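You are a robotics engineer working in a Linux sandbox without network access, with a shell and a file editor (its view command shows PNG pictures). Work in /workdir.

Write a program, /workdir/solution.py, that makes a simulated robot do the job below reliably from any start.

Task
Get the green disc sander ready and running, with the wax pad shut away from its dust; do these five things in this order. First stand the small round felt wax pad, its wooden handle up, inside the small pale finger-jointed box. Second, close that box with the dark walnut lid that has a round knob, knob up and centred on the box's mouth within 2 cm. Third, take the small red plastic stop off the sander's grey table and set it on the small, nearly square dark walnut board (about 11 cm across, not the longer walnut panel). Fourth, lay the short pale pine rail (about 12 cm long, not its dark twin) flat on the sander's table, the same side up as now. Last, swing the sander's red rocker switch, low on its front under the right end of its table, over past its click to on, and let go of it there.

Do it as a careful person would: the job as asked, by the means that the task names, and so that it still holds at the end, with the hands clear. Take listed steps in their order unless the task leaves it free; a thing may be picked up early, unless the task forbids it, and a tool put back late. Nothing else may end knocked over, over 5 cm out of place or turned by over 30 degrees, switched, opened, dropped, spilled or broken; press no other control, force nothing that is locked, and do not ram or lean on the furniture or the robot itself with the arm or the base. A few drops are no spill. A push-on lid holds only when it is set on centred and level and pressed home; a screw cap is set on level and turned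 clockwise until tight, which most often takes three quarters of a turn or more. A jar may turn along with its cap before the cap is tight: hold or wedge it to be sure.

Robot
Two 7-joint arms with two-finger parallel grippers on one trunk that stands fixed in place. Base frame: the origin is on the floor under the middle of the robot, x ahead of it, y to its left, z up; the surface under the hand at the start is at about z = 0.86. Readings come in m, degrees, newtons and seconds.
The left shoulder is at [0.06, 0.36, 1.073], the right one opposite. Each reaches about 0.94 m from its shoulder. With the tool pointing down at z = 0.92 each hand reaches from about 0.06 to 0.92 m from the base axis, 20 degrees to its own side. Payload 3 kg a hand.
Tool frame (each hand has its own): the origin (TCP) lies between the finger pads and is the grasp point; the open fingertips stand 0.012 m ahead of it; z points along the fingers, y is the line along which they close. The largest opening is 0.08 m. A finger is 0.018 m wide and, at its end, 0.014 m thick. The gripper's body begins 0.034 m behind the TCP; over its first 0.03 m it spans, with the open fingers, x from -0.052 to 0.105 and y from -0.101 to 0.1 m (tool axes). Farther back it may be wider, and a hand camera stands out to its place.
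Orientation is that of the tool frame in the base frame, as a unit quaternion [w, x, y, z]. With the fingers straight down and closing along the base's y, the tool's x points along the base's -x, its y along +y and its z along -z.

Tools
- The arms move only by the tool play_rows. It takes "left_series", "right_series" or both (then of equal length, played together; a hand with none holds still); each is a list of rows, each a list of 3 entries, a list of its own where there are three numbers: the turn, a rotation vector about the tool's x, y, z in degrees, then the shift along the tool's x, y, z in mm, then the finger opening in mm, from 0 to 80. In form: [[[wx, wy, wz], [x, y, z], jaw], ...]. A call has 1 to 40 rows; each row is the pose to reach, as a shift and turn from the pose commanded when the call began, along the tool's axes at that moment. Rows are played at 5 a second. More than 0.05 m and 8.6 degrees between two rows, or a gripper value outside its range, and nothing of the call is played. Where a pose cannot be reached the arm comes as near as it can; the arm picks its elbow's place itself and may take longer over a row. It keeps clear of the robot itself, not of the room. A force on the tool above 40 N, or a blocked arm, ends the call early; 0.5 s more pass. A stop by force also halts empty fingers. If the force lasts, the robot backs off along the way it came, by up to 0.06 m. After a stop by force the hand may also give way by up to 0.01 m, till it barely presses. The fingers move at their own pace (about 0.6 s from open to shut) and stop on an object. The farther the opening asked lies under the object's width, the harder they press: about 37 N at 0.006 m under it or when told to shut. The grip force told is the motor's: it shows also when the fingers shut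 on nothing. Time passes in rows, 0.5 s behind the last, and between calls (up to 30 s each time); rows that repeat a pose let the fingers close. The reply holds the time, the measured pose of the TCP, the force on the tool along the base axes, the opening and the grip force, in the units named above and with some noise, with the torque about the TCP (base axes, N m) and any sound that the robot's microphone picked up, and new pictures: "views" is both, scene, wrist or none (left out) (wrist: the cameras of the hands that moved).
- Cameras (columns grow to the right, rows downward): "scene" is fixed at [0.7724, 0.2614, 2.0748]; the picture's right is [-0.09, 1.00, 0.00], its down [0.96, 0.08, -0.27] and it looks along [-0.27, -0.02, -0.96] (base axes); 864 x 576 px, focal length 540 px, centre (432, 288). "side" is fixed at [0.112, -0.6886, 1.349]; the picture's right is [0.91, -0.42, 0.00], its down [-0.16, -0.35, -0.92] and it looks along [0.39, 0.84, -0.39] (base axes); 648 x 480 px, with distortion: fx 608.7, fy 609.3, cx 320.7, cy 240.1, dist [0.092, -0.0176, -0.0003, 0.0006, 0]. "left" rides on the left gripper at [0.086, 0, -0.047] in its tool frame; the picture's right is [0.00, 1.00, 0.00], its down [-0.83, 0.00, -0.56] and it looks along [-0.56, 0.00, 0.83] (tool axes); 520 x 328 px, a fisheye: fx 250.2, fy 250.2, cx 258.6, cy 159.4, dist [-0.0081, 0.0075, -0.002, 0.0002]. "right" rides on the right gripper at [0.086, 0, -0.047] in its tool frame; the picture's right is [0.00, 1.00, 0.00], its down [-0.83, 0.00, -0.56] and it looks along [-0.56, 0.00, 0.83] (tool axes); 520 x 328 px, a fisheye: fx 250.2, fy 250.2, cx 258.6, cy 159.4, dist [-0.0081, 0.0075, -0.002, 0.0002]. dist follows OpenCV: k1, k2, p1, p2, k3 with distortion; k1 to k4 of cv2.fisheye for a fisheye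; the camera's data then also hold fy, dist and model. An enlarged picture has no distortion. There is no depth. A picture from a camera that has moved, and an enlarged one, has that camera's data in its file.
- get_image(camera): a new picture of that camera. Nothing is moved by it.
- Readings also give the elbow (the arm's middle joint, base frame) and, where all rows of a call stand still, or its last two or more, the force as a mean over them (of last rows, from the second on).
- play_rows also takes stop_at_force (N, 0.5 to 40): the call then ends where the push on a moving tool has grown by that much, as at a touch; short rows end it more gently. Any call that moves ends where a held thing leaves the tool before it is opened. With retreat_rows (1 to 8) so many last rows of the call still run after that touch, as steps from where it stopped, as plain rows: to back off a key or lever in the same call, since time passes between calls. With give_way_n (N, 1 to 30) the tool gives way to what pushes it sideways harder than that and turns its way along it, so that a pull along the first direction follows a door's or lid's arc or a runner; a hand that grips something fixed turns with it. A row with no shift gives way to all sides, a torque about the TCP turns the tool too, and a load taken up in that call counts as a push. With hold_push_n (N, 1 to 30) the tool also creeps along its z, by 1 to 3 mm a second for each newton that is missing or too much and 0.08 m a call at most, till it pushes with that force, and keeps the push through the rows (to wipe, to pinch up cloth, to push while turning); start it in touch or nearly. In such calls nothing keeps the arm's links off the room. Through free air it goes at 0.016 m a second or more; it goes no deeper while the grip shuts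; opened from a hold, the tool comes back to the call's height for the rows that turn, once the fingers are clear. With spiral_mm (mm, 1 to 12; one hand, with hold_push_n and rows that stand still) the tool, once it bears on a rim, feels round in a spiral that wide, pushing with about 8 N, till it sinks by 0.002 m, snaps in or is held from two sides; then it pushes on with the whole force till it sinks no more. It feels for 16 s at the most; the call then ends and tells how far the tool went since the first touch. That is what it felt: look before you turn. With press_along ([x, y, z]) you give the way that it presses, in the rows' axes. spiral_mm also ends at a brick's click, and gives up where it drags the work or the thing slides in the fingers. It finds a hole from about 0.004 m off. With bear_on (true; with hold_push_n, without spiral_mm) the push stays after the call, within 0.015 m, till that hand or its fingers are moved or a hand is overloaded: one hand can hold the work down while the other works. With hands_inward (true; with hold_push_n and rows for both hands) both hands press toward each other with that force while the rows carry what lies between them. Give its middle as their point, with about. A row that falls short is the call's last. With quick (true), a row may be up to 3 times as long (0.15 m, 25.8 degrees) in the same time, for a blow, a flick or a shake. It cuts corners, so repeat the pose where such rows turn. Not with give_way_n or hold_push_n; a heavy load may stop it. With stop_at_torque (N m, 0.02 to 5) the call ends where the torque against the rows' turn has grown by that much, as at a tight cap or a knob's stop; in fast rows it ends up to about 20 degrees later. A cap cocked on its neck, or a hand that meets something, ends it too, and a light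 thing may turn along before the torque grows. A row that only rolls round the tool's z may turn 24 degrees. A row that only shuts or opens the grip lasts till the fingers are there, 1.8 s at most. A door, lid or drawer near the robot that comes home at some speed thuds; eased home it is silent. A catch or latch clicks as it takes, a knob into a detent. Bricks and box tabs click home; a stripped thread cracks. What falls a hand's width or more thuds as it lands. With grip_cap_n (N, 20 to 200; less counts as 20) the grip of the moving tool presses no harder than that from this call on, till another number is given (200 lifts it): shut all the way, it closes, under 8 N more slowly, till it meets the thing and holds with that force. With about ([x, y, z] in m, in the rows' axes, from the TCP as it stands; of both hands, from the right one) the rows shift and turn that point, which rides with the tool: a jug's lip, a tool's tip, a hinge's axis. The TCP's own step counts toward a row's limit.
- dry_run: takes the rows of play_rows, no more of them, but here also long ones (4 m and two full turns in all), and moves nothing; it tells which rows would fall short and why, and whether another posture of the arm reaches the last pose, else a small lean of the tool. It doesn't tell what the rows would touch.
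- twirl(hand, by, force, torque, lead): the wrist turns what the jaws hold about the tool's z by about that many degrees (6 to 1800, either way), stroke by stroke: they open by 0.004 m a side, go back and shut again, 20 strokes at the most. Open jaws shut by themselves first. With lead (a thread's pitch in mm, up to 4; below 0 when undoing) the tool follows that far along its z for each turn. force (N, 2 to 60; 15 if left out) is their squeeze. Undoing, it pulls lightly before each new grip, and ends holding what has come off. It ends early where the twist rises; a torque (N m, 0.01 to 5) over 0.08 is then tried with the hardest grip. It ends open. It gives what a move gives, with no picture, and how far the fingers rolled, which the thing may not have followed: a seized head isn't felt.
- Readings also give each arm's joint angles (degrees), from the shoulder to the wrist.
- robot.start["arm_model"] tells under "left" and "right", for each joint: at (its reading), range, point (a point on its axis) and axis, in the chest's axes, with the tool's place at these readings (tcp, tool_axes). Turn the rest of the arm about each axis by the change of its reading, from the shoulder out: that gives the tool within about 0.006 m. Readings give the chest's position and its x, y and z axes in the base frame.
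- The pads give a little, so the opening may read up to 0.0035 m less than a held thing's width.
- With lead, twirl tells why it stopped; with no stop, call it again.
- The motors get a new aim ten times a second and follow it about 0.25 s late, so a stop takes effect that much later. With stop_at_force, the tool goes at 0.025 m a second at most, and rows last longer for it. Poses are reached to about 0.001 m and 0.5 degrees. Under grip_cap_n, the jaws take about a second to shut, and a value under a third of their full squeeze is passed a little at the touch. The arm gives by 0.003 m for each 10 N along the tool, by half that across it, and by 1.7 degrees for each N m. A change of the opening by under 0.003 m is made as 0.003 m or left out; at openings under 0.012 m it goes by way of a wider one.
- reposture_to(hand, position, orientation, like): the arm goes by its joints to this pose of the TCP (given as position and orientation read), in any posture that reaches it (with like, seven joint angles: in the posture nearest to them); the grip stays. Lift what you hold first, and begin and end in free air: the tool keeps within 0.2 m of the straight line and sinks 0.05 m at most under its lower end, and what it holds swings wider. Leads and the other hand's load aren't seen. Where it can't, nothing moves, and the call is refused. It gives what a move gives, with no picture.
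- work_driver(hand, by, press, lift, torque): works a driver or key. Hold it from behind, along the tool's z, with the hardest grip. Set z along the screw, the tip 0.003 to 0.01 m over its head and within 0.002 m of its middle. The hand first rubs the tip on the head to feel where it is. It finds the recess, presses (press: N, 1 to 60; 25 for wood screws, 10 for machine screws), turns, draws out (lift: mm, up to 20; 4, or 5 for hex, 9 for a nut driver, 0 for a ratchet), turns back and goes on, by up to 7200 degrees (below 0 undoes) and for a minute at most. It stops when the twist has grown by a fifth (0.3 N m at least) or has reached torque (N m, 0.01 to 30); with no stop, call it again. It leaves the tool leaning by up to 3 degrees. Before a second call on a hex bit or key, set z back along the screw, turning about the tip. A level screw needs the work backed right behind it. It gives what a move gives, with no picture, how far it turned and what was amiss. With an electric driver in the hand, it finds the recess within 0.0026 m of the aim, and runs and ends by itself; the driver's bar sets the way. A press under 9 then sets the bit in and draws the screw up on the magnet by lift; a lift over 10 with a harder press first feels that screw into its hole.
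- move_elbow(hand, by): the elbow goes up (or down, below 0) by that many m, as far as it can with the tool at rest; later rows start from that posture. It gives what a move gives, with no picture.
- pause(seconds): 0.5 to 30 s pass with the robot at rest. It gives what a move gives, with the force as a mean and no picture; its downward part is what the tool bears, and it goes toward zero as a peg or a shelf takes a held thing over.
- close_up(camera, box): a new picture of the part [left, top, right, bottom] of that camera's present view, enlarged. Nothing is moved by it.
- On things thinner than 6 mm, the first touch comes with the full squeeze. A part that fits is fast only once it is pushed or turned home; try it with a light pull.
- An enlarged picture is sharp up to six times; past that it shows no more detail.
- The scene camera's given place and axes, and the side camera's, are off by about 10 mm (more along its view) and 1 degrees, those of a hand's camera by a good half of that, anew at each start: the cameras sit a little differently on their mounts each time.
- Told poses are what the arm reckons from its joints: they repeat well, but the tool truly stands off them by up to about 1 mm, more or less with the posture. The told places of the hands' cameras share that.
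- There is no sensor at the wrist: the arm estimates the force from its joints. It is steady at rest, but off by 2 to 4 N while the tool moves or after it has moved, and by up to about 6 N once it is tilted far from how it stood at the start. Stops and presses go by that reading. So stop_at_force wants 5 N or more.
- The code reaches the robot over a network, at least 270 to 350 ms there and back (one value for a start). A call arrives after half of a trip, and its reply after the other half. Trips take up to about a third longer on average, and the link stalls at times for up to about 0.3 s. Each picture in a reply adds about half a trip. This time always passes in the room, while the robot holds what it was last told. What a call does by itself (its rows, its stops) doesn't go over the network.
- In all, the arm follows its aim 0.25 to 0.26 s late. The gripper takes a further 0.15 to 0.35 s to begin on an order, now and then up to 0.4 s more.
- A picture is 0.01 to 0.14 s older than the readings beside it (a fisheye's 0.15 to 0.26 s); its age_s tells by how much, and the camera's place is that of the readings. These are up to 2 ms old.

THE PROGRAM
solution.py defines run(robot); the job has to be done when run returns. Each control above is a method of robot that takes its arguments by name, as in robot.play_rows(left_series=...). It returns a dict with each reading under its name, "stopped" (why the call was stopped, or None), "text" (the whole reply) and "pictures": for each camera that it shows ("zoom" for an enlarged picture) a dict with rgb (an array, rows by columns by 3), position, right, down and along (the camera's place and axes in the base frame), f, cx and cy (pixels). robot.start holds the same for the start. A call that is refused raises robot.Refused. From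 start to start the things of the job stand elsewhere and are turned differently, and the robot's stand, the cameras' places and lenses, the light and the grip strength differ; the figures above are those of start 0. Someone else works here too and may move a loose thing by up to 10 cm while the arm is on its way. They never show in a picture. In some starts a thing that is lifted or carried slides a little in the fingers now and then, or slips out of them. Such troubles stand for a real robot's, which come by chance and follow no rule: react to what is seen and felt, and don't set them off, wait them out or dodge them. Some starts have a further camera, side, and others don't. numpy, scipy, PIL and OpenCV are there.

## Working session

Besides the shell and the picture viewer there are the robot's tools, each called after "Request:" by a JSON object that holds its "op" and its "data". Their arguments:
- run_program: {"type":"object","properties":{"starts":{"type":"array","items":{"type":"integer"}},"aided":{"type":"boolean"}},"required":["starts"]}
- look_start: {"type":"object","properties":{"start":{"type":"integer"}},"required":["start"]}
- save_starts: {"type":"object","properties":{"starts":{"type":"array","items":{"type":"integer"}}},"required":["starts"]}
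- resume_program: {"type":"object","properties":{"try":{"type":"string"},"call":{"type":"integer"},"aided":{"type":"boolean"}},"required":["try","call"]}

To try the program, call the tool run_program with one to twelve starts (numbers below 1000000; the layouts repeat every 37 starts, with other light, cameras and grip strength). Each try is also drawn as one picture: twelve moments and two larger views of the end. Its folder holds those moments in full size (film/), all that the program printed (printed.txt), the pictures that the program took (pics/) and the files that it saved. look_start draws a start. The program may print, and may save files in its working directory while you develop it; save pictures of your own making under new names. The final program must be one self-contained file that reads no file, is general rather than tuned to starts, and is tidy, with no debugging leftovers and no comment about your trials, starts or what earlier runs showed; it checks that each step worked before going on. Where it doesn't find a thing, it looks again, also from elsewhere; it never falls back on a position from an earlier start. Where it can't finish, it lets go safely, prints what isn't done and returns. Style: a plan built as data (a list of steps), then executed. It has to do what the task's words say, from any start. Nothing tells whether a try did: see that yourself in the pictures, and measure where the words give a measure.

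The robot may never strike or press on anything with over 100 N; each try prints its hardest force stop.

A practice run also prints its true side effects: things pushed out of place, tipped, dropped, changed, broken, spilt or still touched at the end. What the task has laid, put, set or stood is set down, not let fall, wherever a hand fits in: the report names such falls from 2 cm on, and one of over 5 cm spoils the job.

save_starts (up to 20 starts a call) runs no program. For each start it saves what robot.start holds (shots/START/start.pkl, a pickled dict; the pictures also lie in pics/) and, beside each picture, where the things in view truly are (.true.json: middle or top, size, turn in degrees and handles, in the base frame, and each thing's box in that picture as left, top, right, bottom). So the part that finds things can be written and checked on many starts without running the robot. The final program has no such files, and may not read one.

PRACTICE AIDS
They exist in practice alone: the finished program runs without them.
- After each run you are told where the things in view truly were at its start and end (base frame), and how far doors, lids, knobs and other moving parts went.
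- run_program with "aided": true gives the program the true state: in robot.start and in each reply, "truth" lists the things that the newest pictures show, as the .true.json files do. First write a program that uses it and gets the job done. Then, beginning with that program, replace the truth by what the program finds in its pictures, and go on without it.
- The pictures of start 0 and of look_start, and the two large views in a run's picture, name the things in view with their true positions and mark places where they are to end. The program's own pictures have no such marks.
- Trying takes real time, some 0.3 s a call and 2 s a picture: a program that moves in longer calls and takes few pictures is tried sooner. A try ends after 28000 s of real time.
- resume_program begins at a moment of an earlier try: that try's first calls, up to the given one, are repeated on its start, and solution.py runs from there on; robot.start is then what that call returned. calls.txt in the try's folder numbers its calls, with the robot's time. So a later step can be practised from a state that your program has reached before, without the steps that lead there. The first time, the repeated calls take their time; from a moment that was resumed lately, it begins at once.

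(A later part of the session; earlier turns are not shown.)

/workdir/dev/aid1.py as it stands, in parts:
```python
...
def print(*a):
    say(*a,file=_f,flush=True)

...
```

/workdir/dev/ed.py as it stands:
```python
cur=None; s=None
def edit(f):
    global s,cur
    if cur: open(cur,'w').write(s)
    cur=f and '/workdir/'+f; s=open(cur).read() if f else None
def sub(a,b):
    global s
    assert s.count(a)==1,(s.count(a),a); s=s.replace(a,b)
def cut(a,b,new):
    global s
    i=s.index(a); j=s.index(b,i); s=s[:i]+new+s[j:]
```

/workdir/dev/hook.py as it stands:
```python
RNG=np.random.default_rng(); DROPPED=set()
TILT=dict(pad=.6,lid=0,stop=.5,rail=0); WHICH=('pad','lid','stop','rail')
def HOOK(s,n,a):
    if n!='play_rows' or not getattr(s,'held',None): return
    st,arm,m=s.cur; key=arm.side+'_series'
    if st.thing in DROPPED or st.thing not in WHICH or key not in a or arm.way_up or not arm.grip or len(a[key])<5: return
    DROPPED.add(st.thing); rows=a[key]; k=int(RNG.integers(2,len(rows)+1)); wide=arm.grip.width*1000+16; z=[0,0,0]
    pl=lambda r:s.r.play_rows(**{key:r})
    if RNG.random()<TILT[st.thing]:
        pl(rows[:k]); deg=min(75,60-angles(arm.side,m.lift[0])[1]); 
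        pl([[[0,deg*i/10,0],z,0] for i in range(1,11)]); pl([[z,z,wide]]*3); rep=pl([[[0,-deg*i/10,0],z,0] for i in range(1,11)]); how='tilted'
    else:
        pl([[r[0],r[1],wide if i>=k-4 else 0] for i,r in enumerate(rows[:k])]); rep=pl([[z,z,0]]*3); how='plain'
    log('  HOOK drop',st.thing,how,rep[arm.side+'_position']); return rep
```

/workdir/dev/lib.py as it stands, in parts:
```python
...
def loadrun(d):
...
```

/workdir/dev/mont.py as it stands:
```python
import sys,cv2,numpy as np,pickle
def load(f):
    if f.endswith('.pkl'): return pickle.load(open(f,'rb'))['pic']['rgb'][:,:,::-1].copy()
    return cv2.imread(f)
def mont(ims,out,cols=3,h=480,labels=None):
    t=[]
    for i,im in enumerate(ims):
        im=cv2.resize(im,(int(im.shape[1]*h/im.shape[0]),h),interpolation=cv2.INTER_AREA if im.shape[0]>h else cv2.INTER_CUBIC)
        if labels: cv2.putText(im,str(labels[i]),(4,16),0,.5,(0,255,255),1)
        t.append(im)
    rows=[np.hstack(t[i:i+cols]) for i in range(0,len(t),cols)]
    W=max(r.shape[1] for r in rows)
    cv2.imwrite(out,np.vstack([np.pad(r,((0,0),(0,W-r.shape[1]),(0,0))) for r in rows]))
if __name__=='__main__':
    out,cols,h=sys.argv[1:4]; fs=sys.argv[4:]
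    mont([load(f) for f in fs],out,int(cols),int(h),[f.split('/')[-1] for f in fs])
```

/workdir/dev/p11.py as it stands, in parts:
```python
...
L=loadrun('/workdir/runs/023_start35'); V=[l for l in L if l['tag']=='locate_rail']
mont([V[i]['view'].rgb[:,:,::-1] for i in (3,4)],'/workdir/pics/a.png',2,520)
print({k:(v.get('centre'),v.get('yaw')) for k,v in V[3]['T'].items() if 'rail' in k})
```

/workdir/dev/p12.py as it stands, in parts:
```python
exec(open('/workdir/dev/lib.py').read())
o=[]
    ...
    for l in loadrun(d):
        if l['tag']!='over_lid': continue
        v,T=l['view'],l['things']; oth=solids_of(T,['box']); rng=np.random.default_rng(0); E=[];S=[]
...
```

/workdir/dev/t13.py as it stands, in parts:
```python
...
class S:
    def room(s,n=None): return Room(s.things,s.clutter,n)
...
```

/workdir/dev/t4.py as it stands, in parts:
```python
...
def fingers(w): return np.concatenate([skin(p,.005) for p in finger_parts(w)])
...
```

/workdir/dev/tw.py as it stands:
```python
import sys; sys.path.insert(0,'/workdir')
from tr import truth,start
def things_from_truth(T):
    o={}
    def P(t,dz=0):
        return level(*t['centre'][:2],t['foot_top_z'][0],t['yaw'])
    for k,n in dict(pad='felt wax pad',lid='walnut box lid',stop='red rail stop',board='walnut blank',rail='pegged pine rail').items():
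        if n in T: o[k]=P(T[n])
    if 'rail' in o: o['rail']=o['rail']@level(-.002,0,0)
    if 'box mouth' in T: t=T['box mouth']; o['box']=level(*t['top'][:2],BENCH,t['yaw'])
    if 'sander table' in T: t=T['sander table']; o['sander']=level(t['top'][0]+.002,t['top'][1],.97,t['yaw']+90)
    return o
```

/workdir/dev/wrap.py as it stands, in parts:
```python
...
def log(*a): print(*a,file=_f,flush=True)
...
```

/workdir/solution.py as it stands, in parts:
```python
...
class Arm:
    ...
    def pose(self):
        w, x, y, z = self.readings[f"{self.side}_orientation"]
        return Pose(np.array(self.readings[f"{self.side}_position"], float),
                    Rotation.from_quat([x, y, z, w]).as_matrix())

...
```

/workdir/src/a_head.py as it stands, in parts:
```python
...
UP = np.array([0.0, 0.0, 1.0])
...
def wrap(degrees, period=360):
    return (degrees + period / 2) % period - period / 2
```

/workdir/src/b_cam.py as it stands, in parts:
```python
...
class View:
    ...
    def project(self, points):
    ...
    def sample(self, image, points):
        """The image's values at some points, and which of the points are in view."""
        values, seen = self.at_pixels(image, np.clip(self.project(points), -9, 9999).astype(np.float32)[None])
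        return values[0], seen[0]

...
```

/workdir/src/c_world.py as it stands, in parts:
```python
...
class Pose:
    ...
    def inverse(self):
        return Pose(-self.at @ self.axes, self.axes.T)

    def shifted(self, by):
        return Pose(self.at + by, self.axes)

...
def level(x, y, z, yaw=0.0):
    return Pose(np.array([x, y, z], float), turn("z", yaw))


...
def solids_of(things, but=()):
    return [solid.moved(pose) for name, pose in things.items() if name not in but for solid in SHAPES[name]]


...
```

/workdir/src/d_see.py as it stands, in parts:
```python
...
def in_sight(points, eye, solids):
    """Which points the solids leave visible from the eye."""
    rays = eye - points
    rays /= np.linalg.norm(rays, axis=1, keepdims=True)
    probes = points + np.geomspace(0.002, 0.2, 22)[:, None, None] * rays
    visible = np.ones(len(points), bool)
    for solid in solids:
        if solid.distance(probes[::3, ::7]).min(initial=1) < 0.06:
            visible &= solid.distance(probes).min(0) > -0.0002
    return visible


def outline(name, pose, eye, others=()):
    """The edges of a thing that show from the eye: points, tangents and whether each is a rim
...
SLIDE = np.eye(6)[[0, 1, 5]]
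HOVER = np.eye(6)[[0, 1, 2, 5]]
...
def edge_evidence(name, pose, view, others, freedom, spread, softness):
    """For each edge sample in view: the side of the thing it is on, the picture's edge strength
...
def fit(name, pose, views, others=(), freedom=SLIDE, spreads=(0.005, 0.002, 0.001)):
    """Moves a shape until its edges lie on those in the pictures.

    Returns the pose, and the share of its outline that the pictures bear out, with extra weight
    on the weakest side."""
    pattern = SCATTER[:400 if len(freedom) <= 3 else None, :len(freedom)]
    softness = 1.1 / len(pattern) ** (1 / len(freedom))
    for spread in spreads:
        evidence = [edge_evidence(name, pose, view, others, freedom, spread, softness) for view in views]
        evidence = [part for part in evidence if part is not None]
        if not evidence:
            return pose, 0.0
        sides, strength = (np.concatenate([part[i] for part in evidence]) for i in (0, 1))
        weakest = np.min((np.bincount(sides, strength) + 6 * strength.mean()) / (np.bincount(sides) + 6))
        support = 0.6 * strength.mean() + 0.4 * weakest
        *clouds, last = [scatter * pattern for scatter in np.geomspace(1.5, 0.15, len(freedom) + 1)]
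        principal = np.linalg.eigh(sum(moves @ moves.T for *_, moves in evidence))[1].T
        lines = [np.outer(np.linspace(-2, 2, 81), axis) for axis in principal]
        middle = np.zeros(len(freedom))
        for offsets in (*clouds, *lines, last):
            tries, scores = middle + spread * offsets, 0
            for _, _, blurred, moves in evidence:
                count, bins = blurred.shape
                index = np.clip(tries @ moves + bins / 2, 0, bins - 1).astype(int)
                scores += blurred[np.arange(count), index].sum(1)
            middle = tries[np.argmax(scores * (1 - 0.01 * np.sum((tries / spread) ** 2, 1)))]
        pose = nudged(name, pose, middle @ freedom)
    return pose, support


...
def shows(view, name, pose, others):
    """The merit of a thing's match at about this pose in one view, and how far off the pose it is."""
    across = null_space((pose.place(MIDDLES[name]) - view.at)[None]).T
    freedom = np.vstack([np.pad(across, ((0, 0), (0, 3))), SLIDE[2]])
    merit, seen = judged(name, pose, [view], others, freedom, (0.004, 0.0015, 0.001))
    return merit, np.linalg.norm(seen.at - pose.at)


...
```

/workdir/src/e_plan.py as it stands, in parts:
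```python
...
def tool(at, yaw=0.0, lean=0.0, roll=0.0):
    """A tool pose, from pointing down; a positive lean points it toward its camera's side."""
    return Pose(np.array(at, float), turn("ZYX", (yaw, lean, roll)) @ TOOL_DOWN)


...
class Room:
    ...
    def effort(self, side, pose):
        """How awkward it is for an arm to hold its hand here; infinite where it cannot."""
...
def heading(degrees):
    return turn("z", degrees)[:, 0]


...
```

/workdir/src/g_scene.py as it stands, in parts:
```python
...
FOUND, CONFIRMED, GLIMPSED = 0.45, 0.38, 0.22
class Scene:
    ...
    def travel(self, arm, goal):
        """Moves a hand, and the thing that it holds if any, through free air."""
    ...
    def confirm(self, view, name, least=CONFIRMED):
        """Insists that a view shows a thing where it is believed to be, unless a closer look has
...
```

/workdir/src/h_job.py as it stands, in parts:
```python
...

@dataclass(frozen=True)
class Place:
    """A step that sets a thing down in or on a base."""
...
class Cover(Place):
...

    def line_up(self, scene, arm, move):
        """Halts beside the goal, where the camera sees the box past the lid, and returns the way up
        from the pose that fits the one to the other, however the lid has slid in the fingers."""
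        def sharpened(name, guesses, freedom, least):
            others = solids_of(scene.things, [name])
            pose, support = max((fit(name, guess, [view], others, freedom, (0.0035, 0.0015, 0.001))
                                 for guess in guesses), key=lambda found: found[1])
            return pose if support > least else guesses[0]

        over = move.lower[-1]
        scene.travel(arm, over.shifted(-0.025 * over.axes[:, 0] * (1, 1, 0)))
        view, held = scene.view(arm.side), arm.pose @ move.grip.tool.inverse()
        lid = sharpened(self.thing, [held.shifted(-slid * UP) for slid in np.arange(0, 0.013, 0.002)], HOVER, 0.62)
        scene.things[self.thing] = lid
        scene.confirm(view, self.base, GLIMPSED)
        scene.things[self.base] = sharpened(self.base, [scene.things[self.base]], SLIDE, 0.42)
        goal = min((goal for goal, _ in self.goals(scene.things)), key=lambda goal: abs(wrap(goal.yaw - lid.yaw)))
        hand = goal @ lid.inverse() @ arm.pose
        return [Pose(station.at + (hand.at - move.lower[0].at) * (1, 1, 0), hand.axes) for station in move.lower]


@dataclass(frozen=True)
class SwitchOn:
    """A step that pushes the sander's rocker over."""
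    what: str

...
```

```bash
cd /workdir; cat > /tmp/t.py <<'E'
exec(open('/workdir/dev/lib.py').read())
l=[l for l in loadrun('/workdir/runs/025_start39') if l['tag']=='over_lid'][0]
v,T=l['view'],l['things']; oth=solids_of(T,['box']); ims=[]
for dy in np.arange(-7,7.1,1):
    p=T['box'].shifted([0,dy/1000,0]); s,st,bl,mv=edge_evidence('box',p,v,oth,SLIDE,.0035,.149)
    side=np.abs(mv[1])>np.abs(mv[0]); print(dy,len(st),side.sum(),round(st.mean(),2),round(bl[:,bl.shape[1]//2].sum(),1),round(bl[side,bl.shape[1]//2].sum(),1),round(bl[~side,bl.shape[1]//2].sum(),1))
for dy in (1.1,-4.3):
    im=cv2.resize(v.rgb[:120,70:450,::-1],None,fx=4,fy=4,interpolation=cv2.INTER_CUBIC)
    pts=outline('box',T['box'].shifted([0,dy/1000,0]),v.at,oth)[0]
    for p in v.project(pts[v.sample(v.usable,pts)[1]]): cv2.circle(im,tuple(int(x) for x in (p-(70,0))*4+2),2,(0,255,0),-1)
    ims.append(im)
mont(ims,'/workdir/pics/a.png',1,400)
E
python3 /tmp/t.py
```

```text
-7.0 159 38 0.74 75.5 9.2 66.3
-6.0 160 38 0.73 74.6 7.9 66.8
-5.0 160 38 0.74 75.7 9.2 66.4
-4.0 159 37 0.77 79.4 12.2 67.1
-3.0 159 38 0.74 75.1 7.2 68.0
-2.0 161 40 0.75 78.5 9.6 68.9
-1.0 163 40 0.73 74.9 5.8 69.1
0.0 161 38 0.71 73.2 5.0 68.2
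1.0 161 38 0.84 85.2 17.2 68.0
2.0 163 39 0.78 80.3 11.2 69.1
3.0 162 39 0.73 74.7 6.0 68.7
4.0 162 39 0.74 75.1 6.8 68.2
5.0 162 39 0.74 75.6 8.2 67.4
6.0 162 39 0.75 76.7 10.6 66.1
7.0 161 38 0.73 74.0 8.1 65.9
```

View /workdir/pics/a.png

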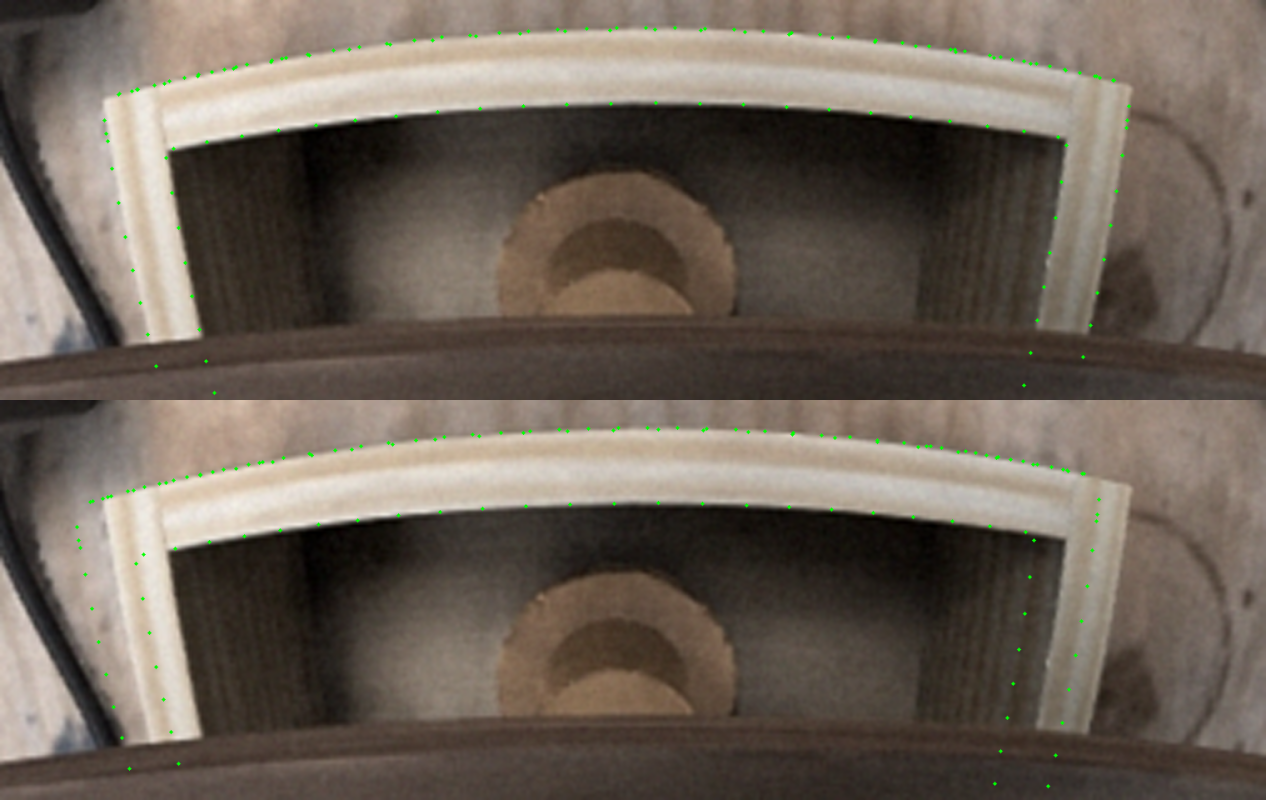

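```bash
cd /workdir; cat > /tmp/e.py <<'E'
exec(open('/workdir/dev/ed.py').read())
edit('src/d_see.py')
cut("        *clouds, last = ","            for _, _, blurred, moves in evidence:","""        middle = np.zeros(len(freedom))
        for scatter in spread * np.geomspace(1.5, 0.15, len(freedom) + 1):
            tries, scores = middle + scatter * pattern, 0
""")
edit(None)
E
python3 /tmp/e.py; cat > dev/p12.py <<'E'
exec(open('/workdir/dev/lib.py').read())
o=[]
for d in sorted(glob.glob('/workdir/runs/02[2-9]_*')):
    if not os.path.exists(d+'/log.pkl'): continue
    for l in loadrun(d):
        if l['tag']!='over_lid': continue
        v,T=l['view'],l['things']; oth=solids_of(T,['box']); rng=np.random.default_rng(0); E=[];S=[]
        pts=outline('box',T['box'],v.at,oth)[0]; n=v.sample(v.usable,pts)[1].sum() if len(pts) else 0
        for k in range(6):
            g=T['box'].shifted([*rng.normal(0,.0015,2),0])
            p,s=max((fit('box',g@level(a,0,0),[v],oth,SLIDE,(.002,.001,.0007)) for a in (0,-.0015,.0015,-.003,.003)),key=lambda r:r[1]); E.append((p.at-T['box'].at)[:2]*1000); S.append(s)
        E=np.array(E); m=np.median(E,0); print(d[-11:],n,m.round(1),'outliers',(np.abs(E-m).max(1)>1).sum(),'sup',np.round([min(S),max(S)],2))
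E
python3 dev/p12.py;  grep -h "lineup" runs/*/detail.txt | sed 's/ box.*//; s/.*lid//; s/tilt.*//' | tr '\n' ' '
```

```text
022_start27 89 [1.4 1.4] outliers 0 sup [0.53 0.55]
022_start32 163 [ 0.6 -0.8] outliers 0 sup [0.64 0.65]
022_start33 85 [0.5 0.8] outliers 0 sup [0.81 0.82]
022_start34 155 [0.6 1.2] outliers 0 sup [0.76 0.81]
022_start35 165 [-0.6  0.1] outliers 0 sup [0.63 0.64]
022_start36 165 [ 1.2 -0.3] outliers 0 sup [0.64 0.65]
023_start21 61 [0.2 1.4] outliers 0 sup [0.59 0.62]
023_start35 127 [-0.4  0.2] outliers 0 sup [0.66 0.74]
/023_start8 112 [2.3 1.1] outliers 0 sup [0.74 0.74]
025_start37 164 [-1.  -0.4] outliers 0 sup [0.61 0.66]
025_start38 162 [1.1 0.2] outliers 0 sup [0.63 0.65]
025_start39 161 [0.1 1.1] outliers 0 sup [0.78 0.78]
025_start39 161 [0.  1.3] outliers 0 sup [0.76 0.8 ]
025_start40 176 [ 0.6 -0.4] outliers 0 sup [0.71 0.72]
025_start41 73 [ 1.4 -0.6] outliers 0 sup [0.73 0.75]
025_start42 61 [-1.8  0.1] outliers 1 sup [0.48 0.65]
025_start42 74 [-1.   0.5] outliers 0 sup [0.81 0.82]
025_start42 74 [-1.5  0.4] outliers 0 sup [0.8 0.8]
 [1.4, 0.9, 0.1] y-0.3   [0.7, -0.3, 0.7] y-0.5   [0.1, 1.1, -0.8] y0.2   [0.7, 1.1, 0.5] y-0.2   [-0.0, -0.4, 0.2] y-0.1   [1.0, -0.2, 0.5] y0.4   [-0.2, 2.4, -0.3] y-0.1   [-1.0, 0.8, 0.3] y-0.0   [2.1, 1.7, -0.1] y0.4   [-0.2, 0.1, -0.8] y-0.8   [1.4, 0.6, -0.0] y-0.4   [-0.0, 1.8, -0.0] y-0.2   [0.1, 0.0, -0.7] y0.3   [0.7, -0.1, -0.1] y-0.0   [0.9, -0.1, -0.6] y-0.2   [-1.2, 0.5, -1.0] y-0.3   [-1.3, 0.2, -0.8] y0.4  
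```

```bash
cd /workdir; cat > /tmp/e.py <<'E'
exec(open('/workdir/dev/ed.py').read())
edit('src/d_see.py')
sub("np.geomspace(0.002, 0.2, 22)","np.geomspace(0.002, 0.2, 40)")
sub("probes[::3, ::7]","probes[::5, ::7]")
edit('src/h_job.py')
cut("    def line_up(self","@dataclass(frozen=True)\nclass SwitchOn",'''    def line_up(self, scene, arm, move):
        """Halts beside the goal, where the camera sees the box past the lid, and returns the way up
        from the pose that fits the one to the other, however the lid has slid in the fingers."""
        def sharpened(name, pose, shifts, freedom, least):
            others = solids_of(scene.things, [name])
            fits = [fit(name, pose @ Pose(shift), [view], others, freedom, (0.003, 0.0012, 0.0008)) for shift in shifts]
            best, support = max(fits, key=lambda found: found[1])
            return best if support > least else pose

        over = move.lower[-1]
        beside = over.shifted(-0.025 * over.axes[:, 0] * (1, 1, 0))
        scene.travel(arm, beside if scene.room(self.thing).effort(arm.side, beside) < 4 else over)
        view, held = scene.view(arm.side), arm.pose @ move.grip.tool.inverse()
        lid = sharpened(self.thing, held, np.outer(np.arange(0, 0.013, 0.002), -UP), HOVER, 0.62)
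        scene.things[self.thing] = lid
        scene.confirm(view, self.base, GLIMPSED)
        shifts = np.outer(np.linspace(-0.0045, 0.0045, 7), (1, 0, 0))
        scene.things[self.base] = sharpened(self.base, scene.things[self.base], shifts, SLIDE, 0.5)
        goal = min((goal for goal, _ in self.goals(scene.things)), key=lambda goal: abs(wrap(goal.yaw - lid.yaw)))
        hand = goal @ lid.inverse() @ arm.pose
        x, y, slid = hand.at - move.lower[0].at
        return [Pose(station.at + (x, y, slid if slid > 0.0015 else 0), hand.axes) for station in move.lower]


''')
edit(None)
E
python3 /tmp/e.py; cat > dev/p12.py <<'E'
exec(open('/workdir/dev/lib.py').read())
o=[]
for d in sorted(glob.glob('/workdir/runs/02[2-9]_*')):
    if not os.path.exists(d+'/log.pkl'): continue
    for l in loadrun(d):
        if l['tag']!='over_lid': continue
        v,T=l['view'],l['things']; oth=solids_of(T,['box']); rng=np.random.default_rng(0); E=[];S=[];M=[];F=[]
        for k in range(6):
            g=T['box'].shifted([*rng.normal(0,.0015,2),0]); M.append(shows(v,'box',g,oth))
            F.append(shows(v,'box',g.shifted(rng.uniform(.04,.1)*heading(rng.uniform(0,360))),oth)[0])
            p,s=max((fit('box',g@level(a,0,0),[v],oth,SLIDE,(.003,.0012,.0008)) for a in np.linspace(-.0045,.0045,7)),key=lambda r:r[1]); E.append((p.at-T['box'].at)[:2]*1000); S.append(s)
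        E=np.array(E); m=np.median(E,0); M=np.array(M); print(d[-11:],m.round(1),'outliers',(np.abs(E-m).max(1)>1).sum(),'sup',np.round([min(S),max(S)],2),'merit',M[:,0].min().round(2),(M[:,1].max()*1000).round(1),'false',np.round(max(F),2))
E
python3 dev/p12.py
```

```text
022_start27 [1.4 1.4] outliers 0 sup [0.8  0.83] merit 0.76 5.2 false 0.15
022_start32 [ 0.7 -0.7] outliers 0 sup [0.71 0.72] merit 0.38 7.1 false 0.3
022_start33 [0.5 0.9] outliers 0 sup [0.87 0.88] merit 0.58 4.5 false 0.17
022_start34 [0.6 1.3] outliers 0 sup [0.82 0.83] merit 0.32 4.3 false 0.17
022_start35 [-0.6  0.2] outliers 0 sup [0.67 0.69] merit 0.27 5.1 false 0.28
022_start36 [ 1.3 -0.4] outliers 0 sup [0.69 0.72] merit 0.36 5.1 false 0.21
023_start21 [0.2 1.3] outliers 0 sup [0.7  0.72] merit 0.33 5.2 false 0.3
023_start35 [-0.5  0.2] outliers 0 sup [0.77 0.77] merit 0.26 5.6 false 0.24
/023_start8 [2.3 1.1] outliers 0 sup [0.8  0.81] merit 0.35 5.9 false 0.22
025_start37 [-1.  -0.7] outliers 0 sup [0.65 0.68] merit 0.36 7.3 false 0.23
025_start38 [1.1 0.2] outliers 0 sup [0.67 0.69] merit 0.3 4.7 false 0.19
025_start39 [0.1 1.1] outliers 0 sup [0.87 0.88] merit 0.32 6.1 false 0.34
025_start39 [0.  1.4] outliers 0 sup [0.84 0.86] merit 0.33 6.4 false 0.38
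025_start40 [ 0.6 -0.4] outliers 0 sup [0.73 0.73] merit 0.25 4.3 false 0.23
025_start41 [ 1.4 -0.5] outliers 0 sup [0.78 0.79] merit 0.52 7.5 false 0.2
025_start42 [1.1 5.1] outliers 0 sup [0.77 0.83] merit 0.0 7.7 false 0.21
025_start42 [-1.   0.5] outliers 0 sup [0.82 0.84] merit 0.54 2.7 false 0.27
025_start42 [-1.5  0.3] outliers 0 sup [0.88 0.89] merit 0.48 5.2 false 0.24
```

```bash
cd /workdir; cat > /tmp/e.py <<'E'
exec(open('/workdir/dev/ed.py').read())
edit('src/h_job.py')
sub("""            best, support = max(fits, key=lambda found: found[1])
""","""            best, support = max(fits, key=lambda found: found[1] - 5 * np.linalg.norm(found[0].at - pose.at))
""")
sub("""        scene.confirm(view, self.base, GLIMPSED)
        shifts = np.outer(np.linspace(-0.0045, 0.0045, 7), (1, 0, 0))
        scene.things[self.base] = sharpened(self.base, scene.things[self.base], shifts, SLIDE, 0.5)
""","""        shifts = np.outer(np.linspace(-0.0045, 0.0045, 7), (1, 0, 0))
        scene.things[self.base] = sharpened(self.base, scene.things[self.base], shifts, SLIDE, 0.55)
        scene.confirm(view, self.base, GLIMPSED)
""")
edit(None)
E
python3 /tmp/e.py; cat src/[a-y]_*.py dev/wrap.py > solution.py
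```

```text
(no output)
```

Request:
{"op": "run_program", "data": {"starts": [42,43,44,45,46,47], "aided": true}}

```text
start 42: the program ran to its end; ended at 334 s after 141 calls; force stops 0; side effects: none; picture: runs/026_start42/film.png
truly, at the start (base frame, m): felt wax pad middle [0.475, -0.044, 0.885], turned 155.0 degrees; finger-jointed box top [0.7, -0.19, 0.865], turned -90.0 degrees; walnut box lid middle [0.273, -0.255, 0.877], turned -90.0 degrees; box mouth top [0.7, -0.19, 0.916], turned -90.0 degrees; red rail stop middle [0.764, 0.047, 0.985], turned -5.0 degrees; walnut blank middle [0.861, 0.287, 0.868], turned 158.0 degrees; pegged pine rail middle [0.456, 0.199, 0.871], turned 104.0 degrees; sander table top [0.746, 0.04, 0.97], turned -90.0 degrees; sander switch middle [0.793, -0.081, 0.908], turned to -11.0 degrees (shut -11.0, open 11.0); carver power button middle [0.555, -0.328, 0.911], slid to -0.0 (shut 0.0, open 0.002); head up button middle [0.575, -0.372, 0.911], slid to -0.0 (shut 0.0, open 0.002); head down button middle [0.532, -0.372, 0.911], slid to -0.0 (shut 0.0, open 0.002); carriage forward button middle [0.575, -0.413, 0.911], slid to -0.0 (shut 0.0, open 0.002); carriage back button middle [0.532, -0.413, 0.911], slid to -0.0 (shut 0.0, open 0.002); gantry away button middle [0.575, -0.454, 0.911], slid to -0.0 (shut 0.0, open 0.002); sanding disc middle [0.804, 0.04, 0.985], turned to 0.0 degrees (shut 0.0, open 360.0)
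truly, at the end (base frame, m): felt wax pad middle [0.699, -0.19, 0.89], turned 137.0 degrees; walnut box lid middle [0.7, -0.19, 0.933], turned -90.0 degrees; box mouth top [0.7, -0.19, 0.916], turned -90.0 degrees; red rail stop middle [0.862, 0.285, 0.891], turned -6.0 degrees; walnut blank middle [0.861, 0.287, 0.868], turned 158.0 degrees; pegged pine rail middle [0.745, 0.005, 0.981], turned 68.0 degrees; sander table top [0.746, 0.04, 0.97], turned -90.0 degrees; sander switch middle [0.793, -0.081, 0.908], turned to 10.9 degrees (shut -11.0, open 11.0); gantry return button middle [0.532, -0.454, 0.911], slid to -0.0 (shut 0.0, open 0.002); gantry away button middle [0.575, -0.454, 0.911], slid to -0.0 (shut 0.0, open 0.002); carriage back button middle [0.532, -0.413, 0.911], slid to -0.0 (shut 0.0, open 0.002); carriage forward button middle [0.575, -0.413, 0.911], slid to -0.0 (shut 0.0, open 0.002); head down button middle [0.532, -0.372, 0.911], slid to -0.0 (shut 0.0, open 0.002); head up button middle [0.575, -0.372, 0.911], slid to -0.0 (shut 0.0, open 0.002); walnut panel middle [0.6, 0.585, 0.868], turned -90.0 degrees
truly, parts that move: sander switch turns from -11 (shut) to 11 (open) degrees: -11 at the start, -11 to 10.9 on the way, 10.9 at the end; carver power button slides from 0 (shut) to 2 (open) mm: -0 at the start, -0 to -0 on the way, -0 at the end; head up button slides from 0 (shut) to 2 (open) mm: -0 at the start, -0 to -0 on the way, -0 at the end; head down button slides from 0 (shut) to 2 (open) mm: -0 at the start, -0 to -0 on the way, -0 at the end; carriage forward button slides from 0 (shut) to 2 (open) mm: -0 at the start, -0 to -0 on the way, -0 at the end; carriage back button slides from 0 (shut) to 2 (open) mm: -0 at the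 start, -0 to -0 on the way, -0 at the end; gantry away button slides from 0 (shut) to 2 (open) mm: -0 at the start, -0 to -0 on the way, -0 at the end; sanding disc turns from 0 (shut) to 360 (open) degrees: 0 at the start, 0 to 20995.5 on the way, 20995.5 at the end
Done: stand the wax pad in the box
close the box with its lid: the lid may not be where it was
close the box with its lid: the right arm stopped in row 6 (right hand): the held thing left the tool
Done: close the box with its lid
Done: set the stop on the walnut board
Done: lay the pine rail on the sander's table
Done: switch the sander on

start 43: the program ran to its end; ended at 247 s after 102 calls; force stops 0; side effects: none; picture: runs/026_start43/film.png
truly, at the start (base frame, m): felt wax pad middle [0.587, 0.076, 0.885], turned -147.0 degrees; finger-jointed box top [0.75, 0.06, 0.865], turned -90.0 degrees; walnut box lid middle [0.442, -0.049, 0.877], turned -90.0 degrees; box mouth top [0.75, 0.06, 0.916], turned -90.0 degrees; red rail stop middle [0.775, 0.313, 0.985], turned 20.0 degrees; walnut blank middle [0.864, 0.513, 0.868], turned 68.0 degrees; pegged pine rail middle [0.526, 0.474, 0.871], turned -90.0 degrees; sander table top [0.796, 0.29, 0.97], turned -90.0 degrees; sander switch middle [0.843, 0.169, 0.908], turned to -11.0 degrees (shut -11.0, open 11.0); pegged walnut rail middle [0.652, 0.365, 0.871], turned 7.0 degrees; carver power button middle [0.605, -0.078, 0.911], slid to -0.0 (shut 0.0, open 0.002); head down button middle [0.582, -0.122, 0.911], slid to -0.0 (shut 0.0, open 0.002); wax tin lid middle [0.62, 0.21, 0.883], turned -80.0 degrees; head up button middle [0.625, -0.122, 0.911], slid to -0.0 (shut 0.0, open 0.002); carriage back button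 middle [0.582, -0.163, 0.911], slid to -0.0 (shut 0.0, open 0.002); wax tin middle [0.62, 0.21, 0.872], turned -80.0 degrees
truly, at the end (base frame, m): felt wax pad middle [0.749, 0.059, 0.89], turned -136.0 degrees; walnut box lid middle [0.75, 0.059, 0.933], turned -90.0 degrees; box mouth top [0.75, 0.06, 0.916], turned -90.0 degrees; red rail stop middle [0.866, 0.512, 0.891], turned 8.0 degrees; walnut blank middle [0.864, 0.513, 0.868], turned 68.0 degrees; pegged pine rail middle [0.794, 0.251, 0.981], turned -111.0 degrees; sander table top [0.796, 0.29, 0.97], turned -90.0 degrees; sander switch middle [0.843, 0.169, 0.908], turned to 10.9 degrees (shut -11.0, open 11.0)
truly, parts that move: sander switch turns from -11 (shut) to 11 (open) degrees: -11 at the start, -11 to 10.9 on the way, 10.9 at the end; carver power button slides from 0 (shut) to 2 (open) mm: -0 at the start, -0 to -0 on the way, -0 at the end; head down button slides from 0 (shut) to 2 (open) mm: -0 at the start, -0 to -0 on the way, -0 at the end; head up button slides from 0 (shut) to 2 (open) mm: -0 at the start, -0 to -0 on the way, -0 at the end; carriage back button slides from 0 (shut) to 2 (open) mm: -0 at the start, -0 to -0 on the way, -0 at the end; carriage forward button slides from 0 (shut) to 2 (open) mm: -0 at the start, -0 to -0 on the way, -0 at the end; gantry return button slides from 0 (shut) to 2 (open) mm: -0 at the start, -0 to -0 on the way, -0 at the end; gantry away button slides from 0 (shut) to 2 (open) mm: -0 at the start, -0 to -0 on the way, -0 at the end
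Done: stand the wax pad in the box
Done: close the box with its lid
Done: set the stop on the walnut board
Done: lay the pine rail on the sander's table
Done: switch the sander on

start 44: the program ran to its end; ended at 243 s after 102 calls; force stops 0; side effects: none; picture: runs/026_start44/film.png
truly, at the start (base frame, m): felt wax pad middle [0.359, 0.21, 0.885], turned 135.0 degrees; finger-jointed box top [0.7, 0.11, 0.865], turned -90.0 degrees; walnut box lid middle [0.431, -0.004, 0.877], turned -90.0 degrees; box mouth top [0.7, 0.11, 0.916], turned -90.0 degrees; red rail stop middle [0.772, 0.398, 0.985], turned 16.0 degrees; walnut blank middle [0.865, 0.551, 0.868], turned 94.0 degrees; pegged pine rail middle [0.466, 0.464, 0.871], turned -68.0 degrees; sander table top [0.746, 0.34, 0.97], turned -90.0 degrees; sander switch middle [0.793, 0.219, 0.908], turned to -11.0 degrees (shut -11.0, open 11.0); carver power button middle [0.555, -0.028, 0.911], slid to -0.0 (shut 0.0, open 0.002); head down button middle [0.532, -0.072, 0.911], slid to -0.0 (shut 0.0, open 0.002); head up button middle [0.575, -0.072, 0.911], slid to -0.0 (shut 0.0, open 0.002); carriage back button middle [0.532, -0.113, 0.911], slid to -0.0 (shut 0.0, open 0.002); carriage forward button middle [0.575, -0.113, 0.911], slid to -0.0 (shut 0.0, open 0.002); gantry return button middle [0.532, -0.154, 0.911], slid to -0.0 (shut 0.0, open 0.002); gantry away button middle [0.575, -0.154, 0.911], slid to -0.0 (shut 0.0, open 0.002)
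truly, at the end (base frame, m): felt wax pad middle [0.699, 0.109, 0.89], turned 134.0 degrees; walnut box lid middle [0.7, 0.11, 0.933], turned -90.0 degrees; box mouth top [0.7, 0.11, 0.916], turned -90.0 degrees; red rail stop middle [0.864, 0.55, 0.891], turned -26.0 degrees; walnut blank middle [0.865, 0.551, 0.868], turned 94.0 degrees; pegged pine rail middle [0.745, 0.302, 0.981], turned -111.0 degrees; sander table top [0.746, 0.34, 0.97], turned -90.0 degrees; sander switch middle [0.793, 0.219, 0.908], turned to 10.9 degrees (shut -11.0, open 11.0); oil dish middle [0.56, 0.63, 0.875], turned -82.0 degrees
truly, parts that move: sander switch turns from -11 (shut) to 11 (open) degrees: -11 at the start, -11 to 10.9 on the way, 10.9 at the end; carver power button slides from 0 (shut) to 2 (open) mm: -0 at the start, -0 to -0 on the way, -0 at the end; head down button slides from 0 (shut) to 2 (open) mm: -0 at the start, -0 to -0 on the way, -0 at the end; head up button slides from 0 (shut) to 2 (open) mm: -0 at the start, -0 to -0 on the way, -0 at the end; carriage back button slides from 0 (shut) to 2 (open) mm: -0 at the start, -0 to -0 on the way, -0 at the end; carriage forward button slides from 0 (shut) to 2 (open) mm: -0 at the start, -0 to -0 on the way, -0 at the end; gantry return button slides from 0 (shut) to 2 (open) mm: -0 at the start, -0 to -0 on the way, -0 at the end; gantry away button slides from 0 (shut) to 2 (open) mm: -0 at the start, -0 to -0 on the way, -0 at the end
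Done: stand the wax pad in the box
Done: close the box with its lid
Done: set the stop on the walnut board
Done: lay the pine rail on the sander's table
Done: switch the sander on

start 45: the program ran to its end; ended at 253 s after 104 calls; force stops 0; side effects: none; picture: runs/026_start45/film.png
truly, at the start (base frame, m): felt wax pad middle [0.431, 0.027, 0.885], turned -35.0 degrees; finger-jointed box top [0.75, 0.11, 0.865], turned -90.0 degrees; walnut box lid middle [0.506, 0.218, 0.877], turned -90.0 degrees; box mouth top [0.75, 0.11, 0.916], turned -90.0 degrees; red rail stop middle [0.769, 0.38, 0.985], turned -158.0 degrees; walnut blank middle [0.83, 0.6, 0.868], turned 177.0 degrees; pegged pine rail middle [0.488, 0.436, 0.871], turned 33.0 degrees; sander table top [0.796, 0.34, 0.97], turned -90.0 degrees; sander switch middle [0.843, 0.219, 0.908], turned to -11.0 degrees (shut -11.0, open 11.0); head down button middle [0.582, -0.072, 0.911], slid to -0.0 (shut 0.0, open 0.002); pegged walnut rail middle [0.652, 0.415, 0.871], turned 7.0 degrees; carriage back button middle [0.582, -0.113, 0.911], slid to -0.0 (shut 0.0, open 0.002); carver power button middle [0.605, -0.028, 0.911], slid to -0.0 (shut 0.0, open 0.002); head up button middle [0.625, -0.072, 0.911], slid to -0.0 (shut 0.0, open 0.002); gantry return button middle [0.582, -0.154, 0.911], slid to -0.0 (shut 0.0, open 0.002); carriage forward button middle [0.625, -0.113, 0.911], slid to -0.0 (shut 0.0, open 0.002)
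truly, at the end (base frame, m): felt wax pad middle [0.749, 0.11, 0.89], turned -9.0 degrees; walnut box lid middle [0.75, 0.11, 0.933], turned -90.0 degrees; box mouth top [0.75, 0.11, 0.916], turned -90.0 degrees; red rail stop middle [0.828, 0.603, 0.891], turned -173.0 degrees; walnut blank middle [0.83, 0.6, 0.868], turned 177.0 degrees; pegged pine rail middle [0.796, 0.306, 0.981], turned 69.0 degrees; sander table top [0.796, 0.34, 0.97], turned -90.0 degrees; sander switch middle [0.843, 0.219, 0.908], turned to 10.9 degrees (shut -11.0, open 11.0)
truly, parts that move: sander switch turns from -11 (shut) to 11 (open) degrees: -11 at the start, -11 to 10.9 on the way, 10.9 at the end; head down button slides from 0 (shut) to 2 (open) mm: -0 at the start, -0 to -0 on the way, -0 at the end; carriage back button slides from 0 (shut) to 2 (open) mm: -0 at the start, -0 to -0 on the way, -0 at the end; carver power button slides from 0 (shut) to 2 (open) mm: -0 at the start, -0 to -0 on the way, -0 at the end; head up button slides from 0 (shut) to 2 (open) mm: -0 at the start, -0 to -0 on the way, -0 at the end; gantry return button slides from 0 (shut) to 2 (open) mm: -0 at the start, -0 to -0 on the way, -0 at the end; carriage forward button slides from 0 (shut) to 2 (open) mm: -0 at the start, -0 to -0 on the way, -0 at the end; gantry away button slides from 0 (shut) to 2 (open) mm: -0 at the start, -0 to -0 on the way, -0 at the end
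Done: stand the wax pad in the box
Done: close the box with its lid
Done: set the stop on the walnut board
Done: lay the pine rail on the sander's table
Done: switch the sander on

start 46: the program ran to its end; ended at 302 s after 126 calls; force stops 0; side effects: none; picture: runs/026_start46/film.png
truly, at the start (base frame, m): felt wax pad middle [0.375, 0.008, 0.885], turned -168.0 degrees; finger-jointed box top [0.7, -0.19, 0.865], turned -90.0 degrees; walnut box lid middle [0.319, -0.362, 0.877], turned -90.0 degrees; box mouth top [0.7, -0.19, 0.916], turned -90.0 degrees; red rail stop middle [0.717, -0.033, 0.985], turned -151.0 degrees; walnut blank middle [0.884, 0.298, 0.868], turned -103.0 degrees; pegged pine rail middle [0.549, 0.211, 0.871], turned 160.0 degrees; sander table top [0.746, 0.04, 0.97], turned -90.0 degrees; sander switch middle [0.793, -0.081, 0.908], turned to -11.0 degrees (shut -11.0, open 11.0); carver power button middle [0.555, -0.328, 0.911], slid to -0.0 (shut 0.0, open 0.002); sanding disc middle [0.804, 0.04, 0.985], turned to 0.0 degrees (shut 0.0, open 360.0); head up button middle [0.575, -0.372, 0.911], slid to -0.0 (shut 0.0, open 0.002); head down button middle [0.532, -0.372, 0.911], slid to -0.0 (shut 0.0, open 0.002); carriage forward button middle [0.575, -0.413, 0.911], slid to -0.0 (shut 0.0, open 0.002); carriage back button middle [0.532, -0.413, 0.911], slid to -0.0 (shut 0.0, open 0.002); pegged walnut rail middle [0.602, 0.115, 0.871], turned 7.0 degrees
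truly, at the end (base frame, m): felt wax pad middle [0.7, -0.189, 0.89], turned 178.0 degrees; walnut box lid middle [0.7, -0.19, 0.933], turned -90.0 degrees; box mouth top [0.7, -0.19, 0.916], turned -90.0 degrees; red rail stop middle [0.884, 0.298, 0.891], turned -162.0 degrees; walnut blank middle [0.884, 0.298, 0.868], turned -103.0 degrees; pegged pine rail middle [0.745, 0.078, 0.981], turned 112.0 degrees; sander table top [0.746, 0.04, 0.97], turned -90.0 degrees; sander switch middle [0.793, -0.081, 0.908], turned to 10.9 degrees (shut -11.0, open 11.0); gantry return button middle [0.532, -0.454, 0.911], slid to -0.0 (shut 0.0, open 0.002); gantry away button middle [0.575, -0.454, 0.911], slid to -0.0 (shut 0.0, open 0.002); carriage back button middle [0.532, -0.413, 0.911], slid to -0.0 (shut 0.0, open 0.002); carriage forward button middle [0.575, -0.413, 0.911], slid to -0.0 (shut 0.0, open 0.002); head down button middle [0.532, -0.372, 0.911], slid to -0.0 (shut 0.0, open 0.002); walnut panel middle [0.6, 0.585, 0.868], turned -90.0 degrees
truly, parts that move: sander switch turns from -11 (shut) to 11 (open) degrees: -11 at the start, -11 to 10.9 on the way, 10.9 at the end; carver power button slides from 0 (shut) to 2 (open) mm: -0 at the start, -0 to -0 on the way, -0 at the end; sanding disc turns from 0 (shut) to 360 (open) degrees: 0 at the start, 0 to 19588 on the way, 19588 at the end; head up button slides from 0 (shut) to 2 (open) mm: -0 at the start, -0 to -0 on the way, -0 at the end; head down button slides from 0 (shut) to 2 (open) mm: -0 at the start, -0 to -0 on the way, -0 at the end; carriage forward button slides from 0 (shut) to 2 (open) mm: -0 at the start, -0 to -0 on the way, -0 at the end; carriage back button slides from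 0 (shut) to 2 (open) mm: -0 at the start, -0 to -0 on the way, -0 at the end; gantry away button slides from 0 (shut) to 2 (open) mm: -0 at the start, -0 to -0 on the way, -0 at the end
Done: stand the wax pad in the box
close the box with its lid: the fingers missed the lid
Done: close the box with its lid
Done: set the stop on the walnut board
Done: lay the pine rail on the sander's table
Done: switch the sander on

start 47: the program ran to its end; ended at 299 s after 121 calls; force stops 0; side effects: none; picture: runs/026_start47/film.png
truly, at the start (base frame, m): felt wax pad middle [0.506, 0.095, 0.885], turned 41.0 degrees; finger-jointed box top [0.7, 0.11, 0.865], turned -90.0 degrees; walnut box lid middle [0.334, 0.001, 0.877], turned -90.0 degrees; box mouth top [0.7, 0.11, 0.916], turned -90.0 degrees; red rail stop middle [0.77, 0.325, 0.985], turned -114.0 degrees; walnut blank middle [0.818, 0.538, 0.868], turned 175.0 degrees; pegged pine rail middle [0.472, 0.448, 0.871], turned 64.0 degrees; sander table top [0.746, 0.34, 0.97], turned -90.0 degrees; sander switch middle [0.793, 0.219, 0.908], turned to -11.0 degrees (shut -11.0, open 11.0); head down button middle [0.532, -0.072, 0.911], slid to -0.0 (shut 0.0, open 0.002); head up button middle [0.575, -0.072, 0.911], slid to -0.0 (shut 0.0, open 0.002); carver power button middle [0.555, -0.028, 0.911], slid to -0.0 (shut 0.0, open 0.002); carriage back button middle [0.532, -0.113, 0.911], slid to -0.0 (shut 0.0, open 0.002); carriage forward button middle [0.575, -0.113, 0.911], slid to -0.0 (shut 0.0, open 0.002); gantry return button middle [0.532, -0.154, 0.911], slid to -0.0 (shut 0.0, open 0.002); gantry away button middle [0.575, -0.154, 0.911], slid to -0.0 (shut 0.0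, open 0.002)
truly, at the end (base frame, m): felt wax pad middle [0.701, 0.107, 0.89], turned 37.0 degrees; walnut box lid middle [0.701, 0.109, 0.933], turned -90.0 degrees; box mouth top [0.701, 0.108, 0.916], turned -90.0 degrees; red rail stop middle [0.806, 0.541, 0.891], turned -166.0 degrees; walnut blank middle [0.818, 0.538, 0.868], turned 175.0 degrees; pegged pine rail middle [0.747, 0.306, 0.981], turned 70.0 degrees; sander table top [0.746, 0.34, 0.97], turned -90.0 degrees; sander switch middle [0.793, 0.219, 0.908], turned to 10.9 degrees (shut -11.0, open 11.0); oil dish middle [0.56, 0.63, 0.875], turned -82.0 degrees
truly, parts that move: sander switch turns from -11 (shut) to 11 (open) degrees: -11 at the start, -11 to 10.9 on the way, 10.9 at the end; head down button slides from 0 (shut) to 2 (open) mm: -0 at the start, -0 to -0 on the way, -0 at the end; head up button slides from 0 (shut) to 2 (open) mm: -0 at the start, -0 to -0 on the way, -0 at the end; carver power button slides from 0 (shut) to 2 (open) mm: -0 at the start, -0 to -0 on the way, -0 at the end; carriage back button slides from 0 (shut) to 2 (open) mm: -0 at the start, -0 to -0 on the way, -0 at the end; carriage forward button slides from 0 (shut) to 2 (open) mm: -0 at the start, -0 to -0 on the way, -0 at the end; gantry return button slides from 0 (shut) to 2 (open) mm: -0 at the start, -0 to -0 on the way, -0 at the end; gantry away button slides from 0 (shut) to 2 (open) mm: -0 at the start, -0 to -0 on the way, -0 at the end
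Done: stand the wax pad in the box
Done: close the box with its lid
set the stop on the walnut board: the stop may not be where it was
Done: set the stop on the walnut board
Done: lay the pine rail on the sander's table
Done: switch the sander on
```

```bash
cd /workdir; python3 dev/sum.py 026; grep -h lineup runs/026*/detail.txt | cut -c1-140
```

```text
== 026_start42 min merit (0.62, 'pad') max err 2.5 end t 333.7
    pick raised the lid may not be where it was t 126.2
    standing lid 0.57 [-1.9, -0.6, 0.0] y-0.1 tilt0/0 5
    stop: stopped in row 6 (right hand): the held thing left the tool; the commanded  None [0.4381, -0.2303, 0.9771] [-2.2, 0.3, 1.5] 0.0
    line_up raised the right arm stopped in row 6 (right hand): the held thing left the tool t 160.6
    deliver raised the right arm stopped in row 6 (right hand): the held thing left the tool t 164.7
    fallen lid 0.65 [-0.8, -0.5, -0.8] y0.0 tilt0/0 6 2
== 026_start43 min merit (0.57, 'pad') max err 1.4 end t 246.4
== 026_start44 min merit (0.53, 'pad') max err 1.7 end t 242.9
== 026_start45 min merit (0.58, 'pad') max err 1.0 end t 253.0
    shows after_stop stop 0.68 4.2 [2.9, -2.4, 0.0] y5.1 tilt0/0
== 026_start46 min merit (0.57, 'pad') max err 1.7 end t 301.7
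    TRUTH moved walnut box lid [34. 74.  0.] 0 t 132.2
    pick raised the fingers missed the lid t 139.1
    standing lid 0.71 [-0.6, 1.3, 0.0] y0.6 tilt0/0 5
    inhand [0.1, 0.7, 7.7] y-3.2 tilt0/0 0.0171
    plan rail left 9.0 [-20. -10.  -0.] [-69. -10.   0.] w 45 final True tilt 0 7.2 t 227.8
== 026_start47 min merit (0.51, 'pad') max err 1.9 end t 298.5
    plan stop left 11.4 [-183.   40.    0.] [105.  40.   0.] w 40 final True tilt 0 2.2 t 157.9
    TRUTH moved red rail stop [-6.  0.  1.] 0 t 177.1
    inhand [2.2, -6.5, -0.5] y-19.5 tilt0/0 0.0318
    shows after_stop stop 0.75 6.5 [1.9, -6.6, 0.0] y-18.8 tilt0/0
    inspect raised the stop may not be where it was t 205.9
    standing stop 0.71 [1.0, 0.1, 0.0] y-0.4 tilt0/0 6
  lineup lid [-1.1, 1.1, -0.7] y-0.3 tilt0/0 box [-1.3, 0.7, 0.0] y0.2 tilt0/0 shift [0.5 0.7 0. ]
  lineup lid [0.7, 0.9, -0.1] y0.2 tilt0/0 box [0.9, 0.8, 0.0] y0.3 tilt0/0 shift [-1.   0.3  0. ]
  lineup lid [-0.5, 0.6, -0.8] y-0.4 tilt0/0 box [-0.5, -0.3, 0.0] y-0.0 tilt0/0 shift [-0.9  0.7  0. ]
  lineup lid [0.4, 1.6, -0.0] y-0.0 tilt0/0 box [0.7, 1.3, 0.0] y0.2 tilt0/0 shift [ 0.2 -0.2  0. ]
  lineup lid [0.3, 2.4, -0.9] y-0.1 tilt0/0 box [0.3, 2.1, 0.0] y0.1 tilt0/0 shift [ 0.7 -1.3  8.6]
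  lineup lid [1.6, -0.3, 0.6] y-0.2 tilt0/0 box [1.1, 0.1, 0.0] y-0.1 tilt0/0 shift [0.  1.5 0. ]
```

```bash
cd /workdir; sed -i 's/^TILT=dict(pad=.6,lid=0,stop=.5,rail=0)/TILT=dict(pad=0,lid=0,stop=0,rail=0)/' dev/hook.py; cat src/[a-y]_*.py dev/wrap.py dev/hook.py > solution.py
```

```text
(no output)
```

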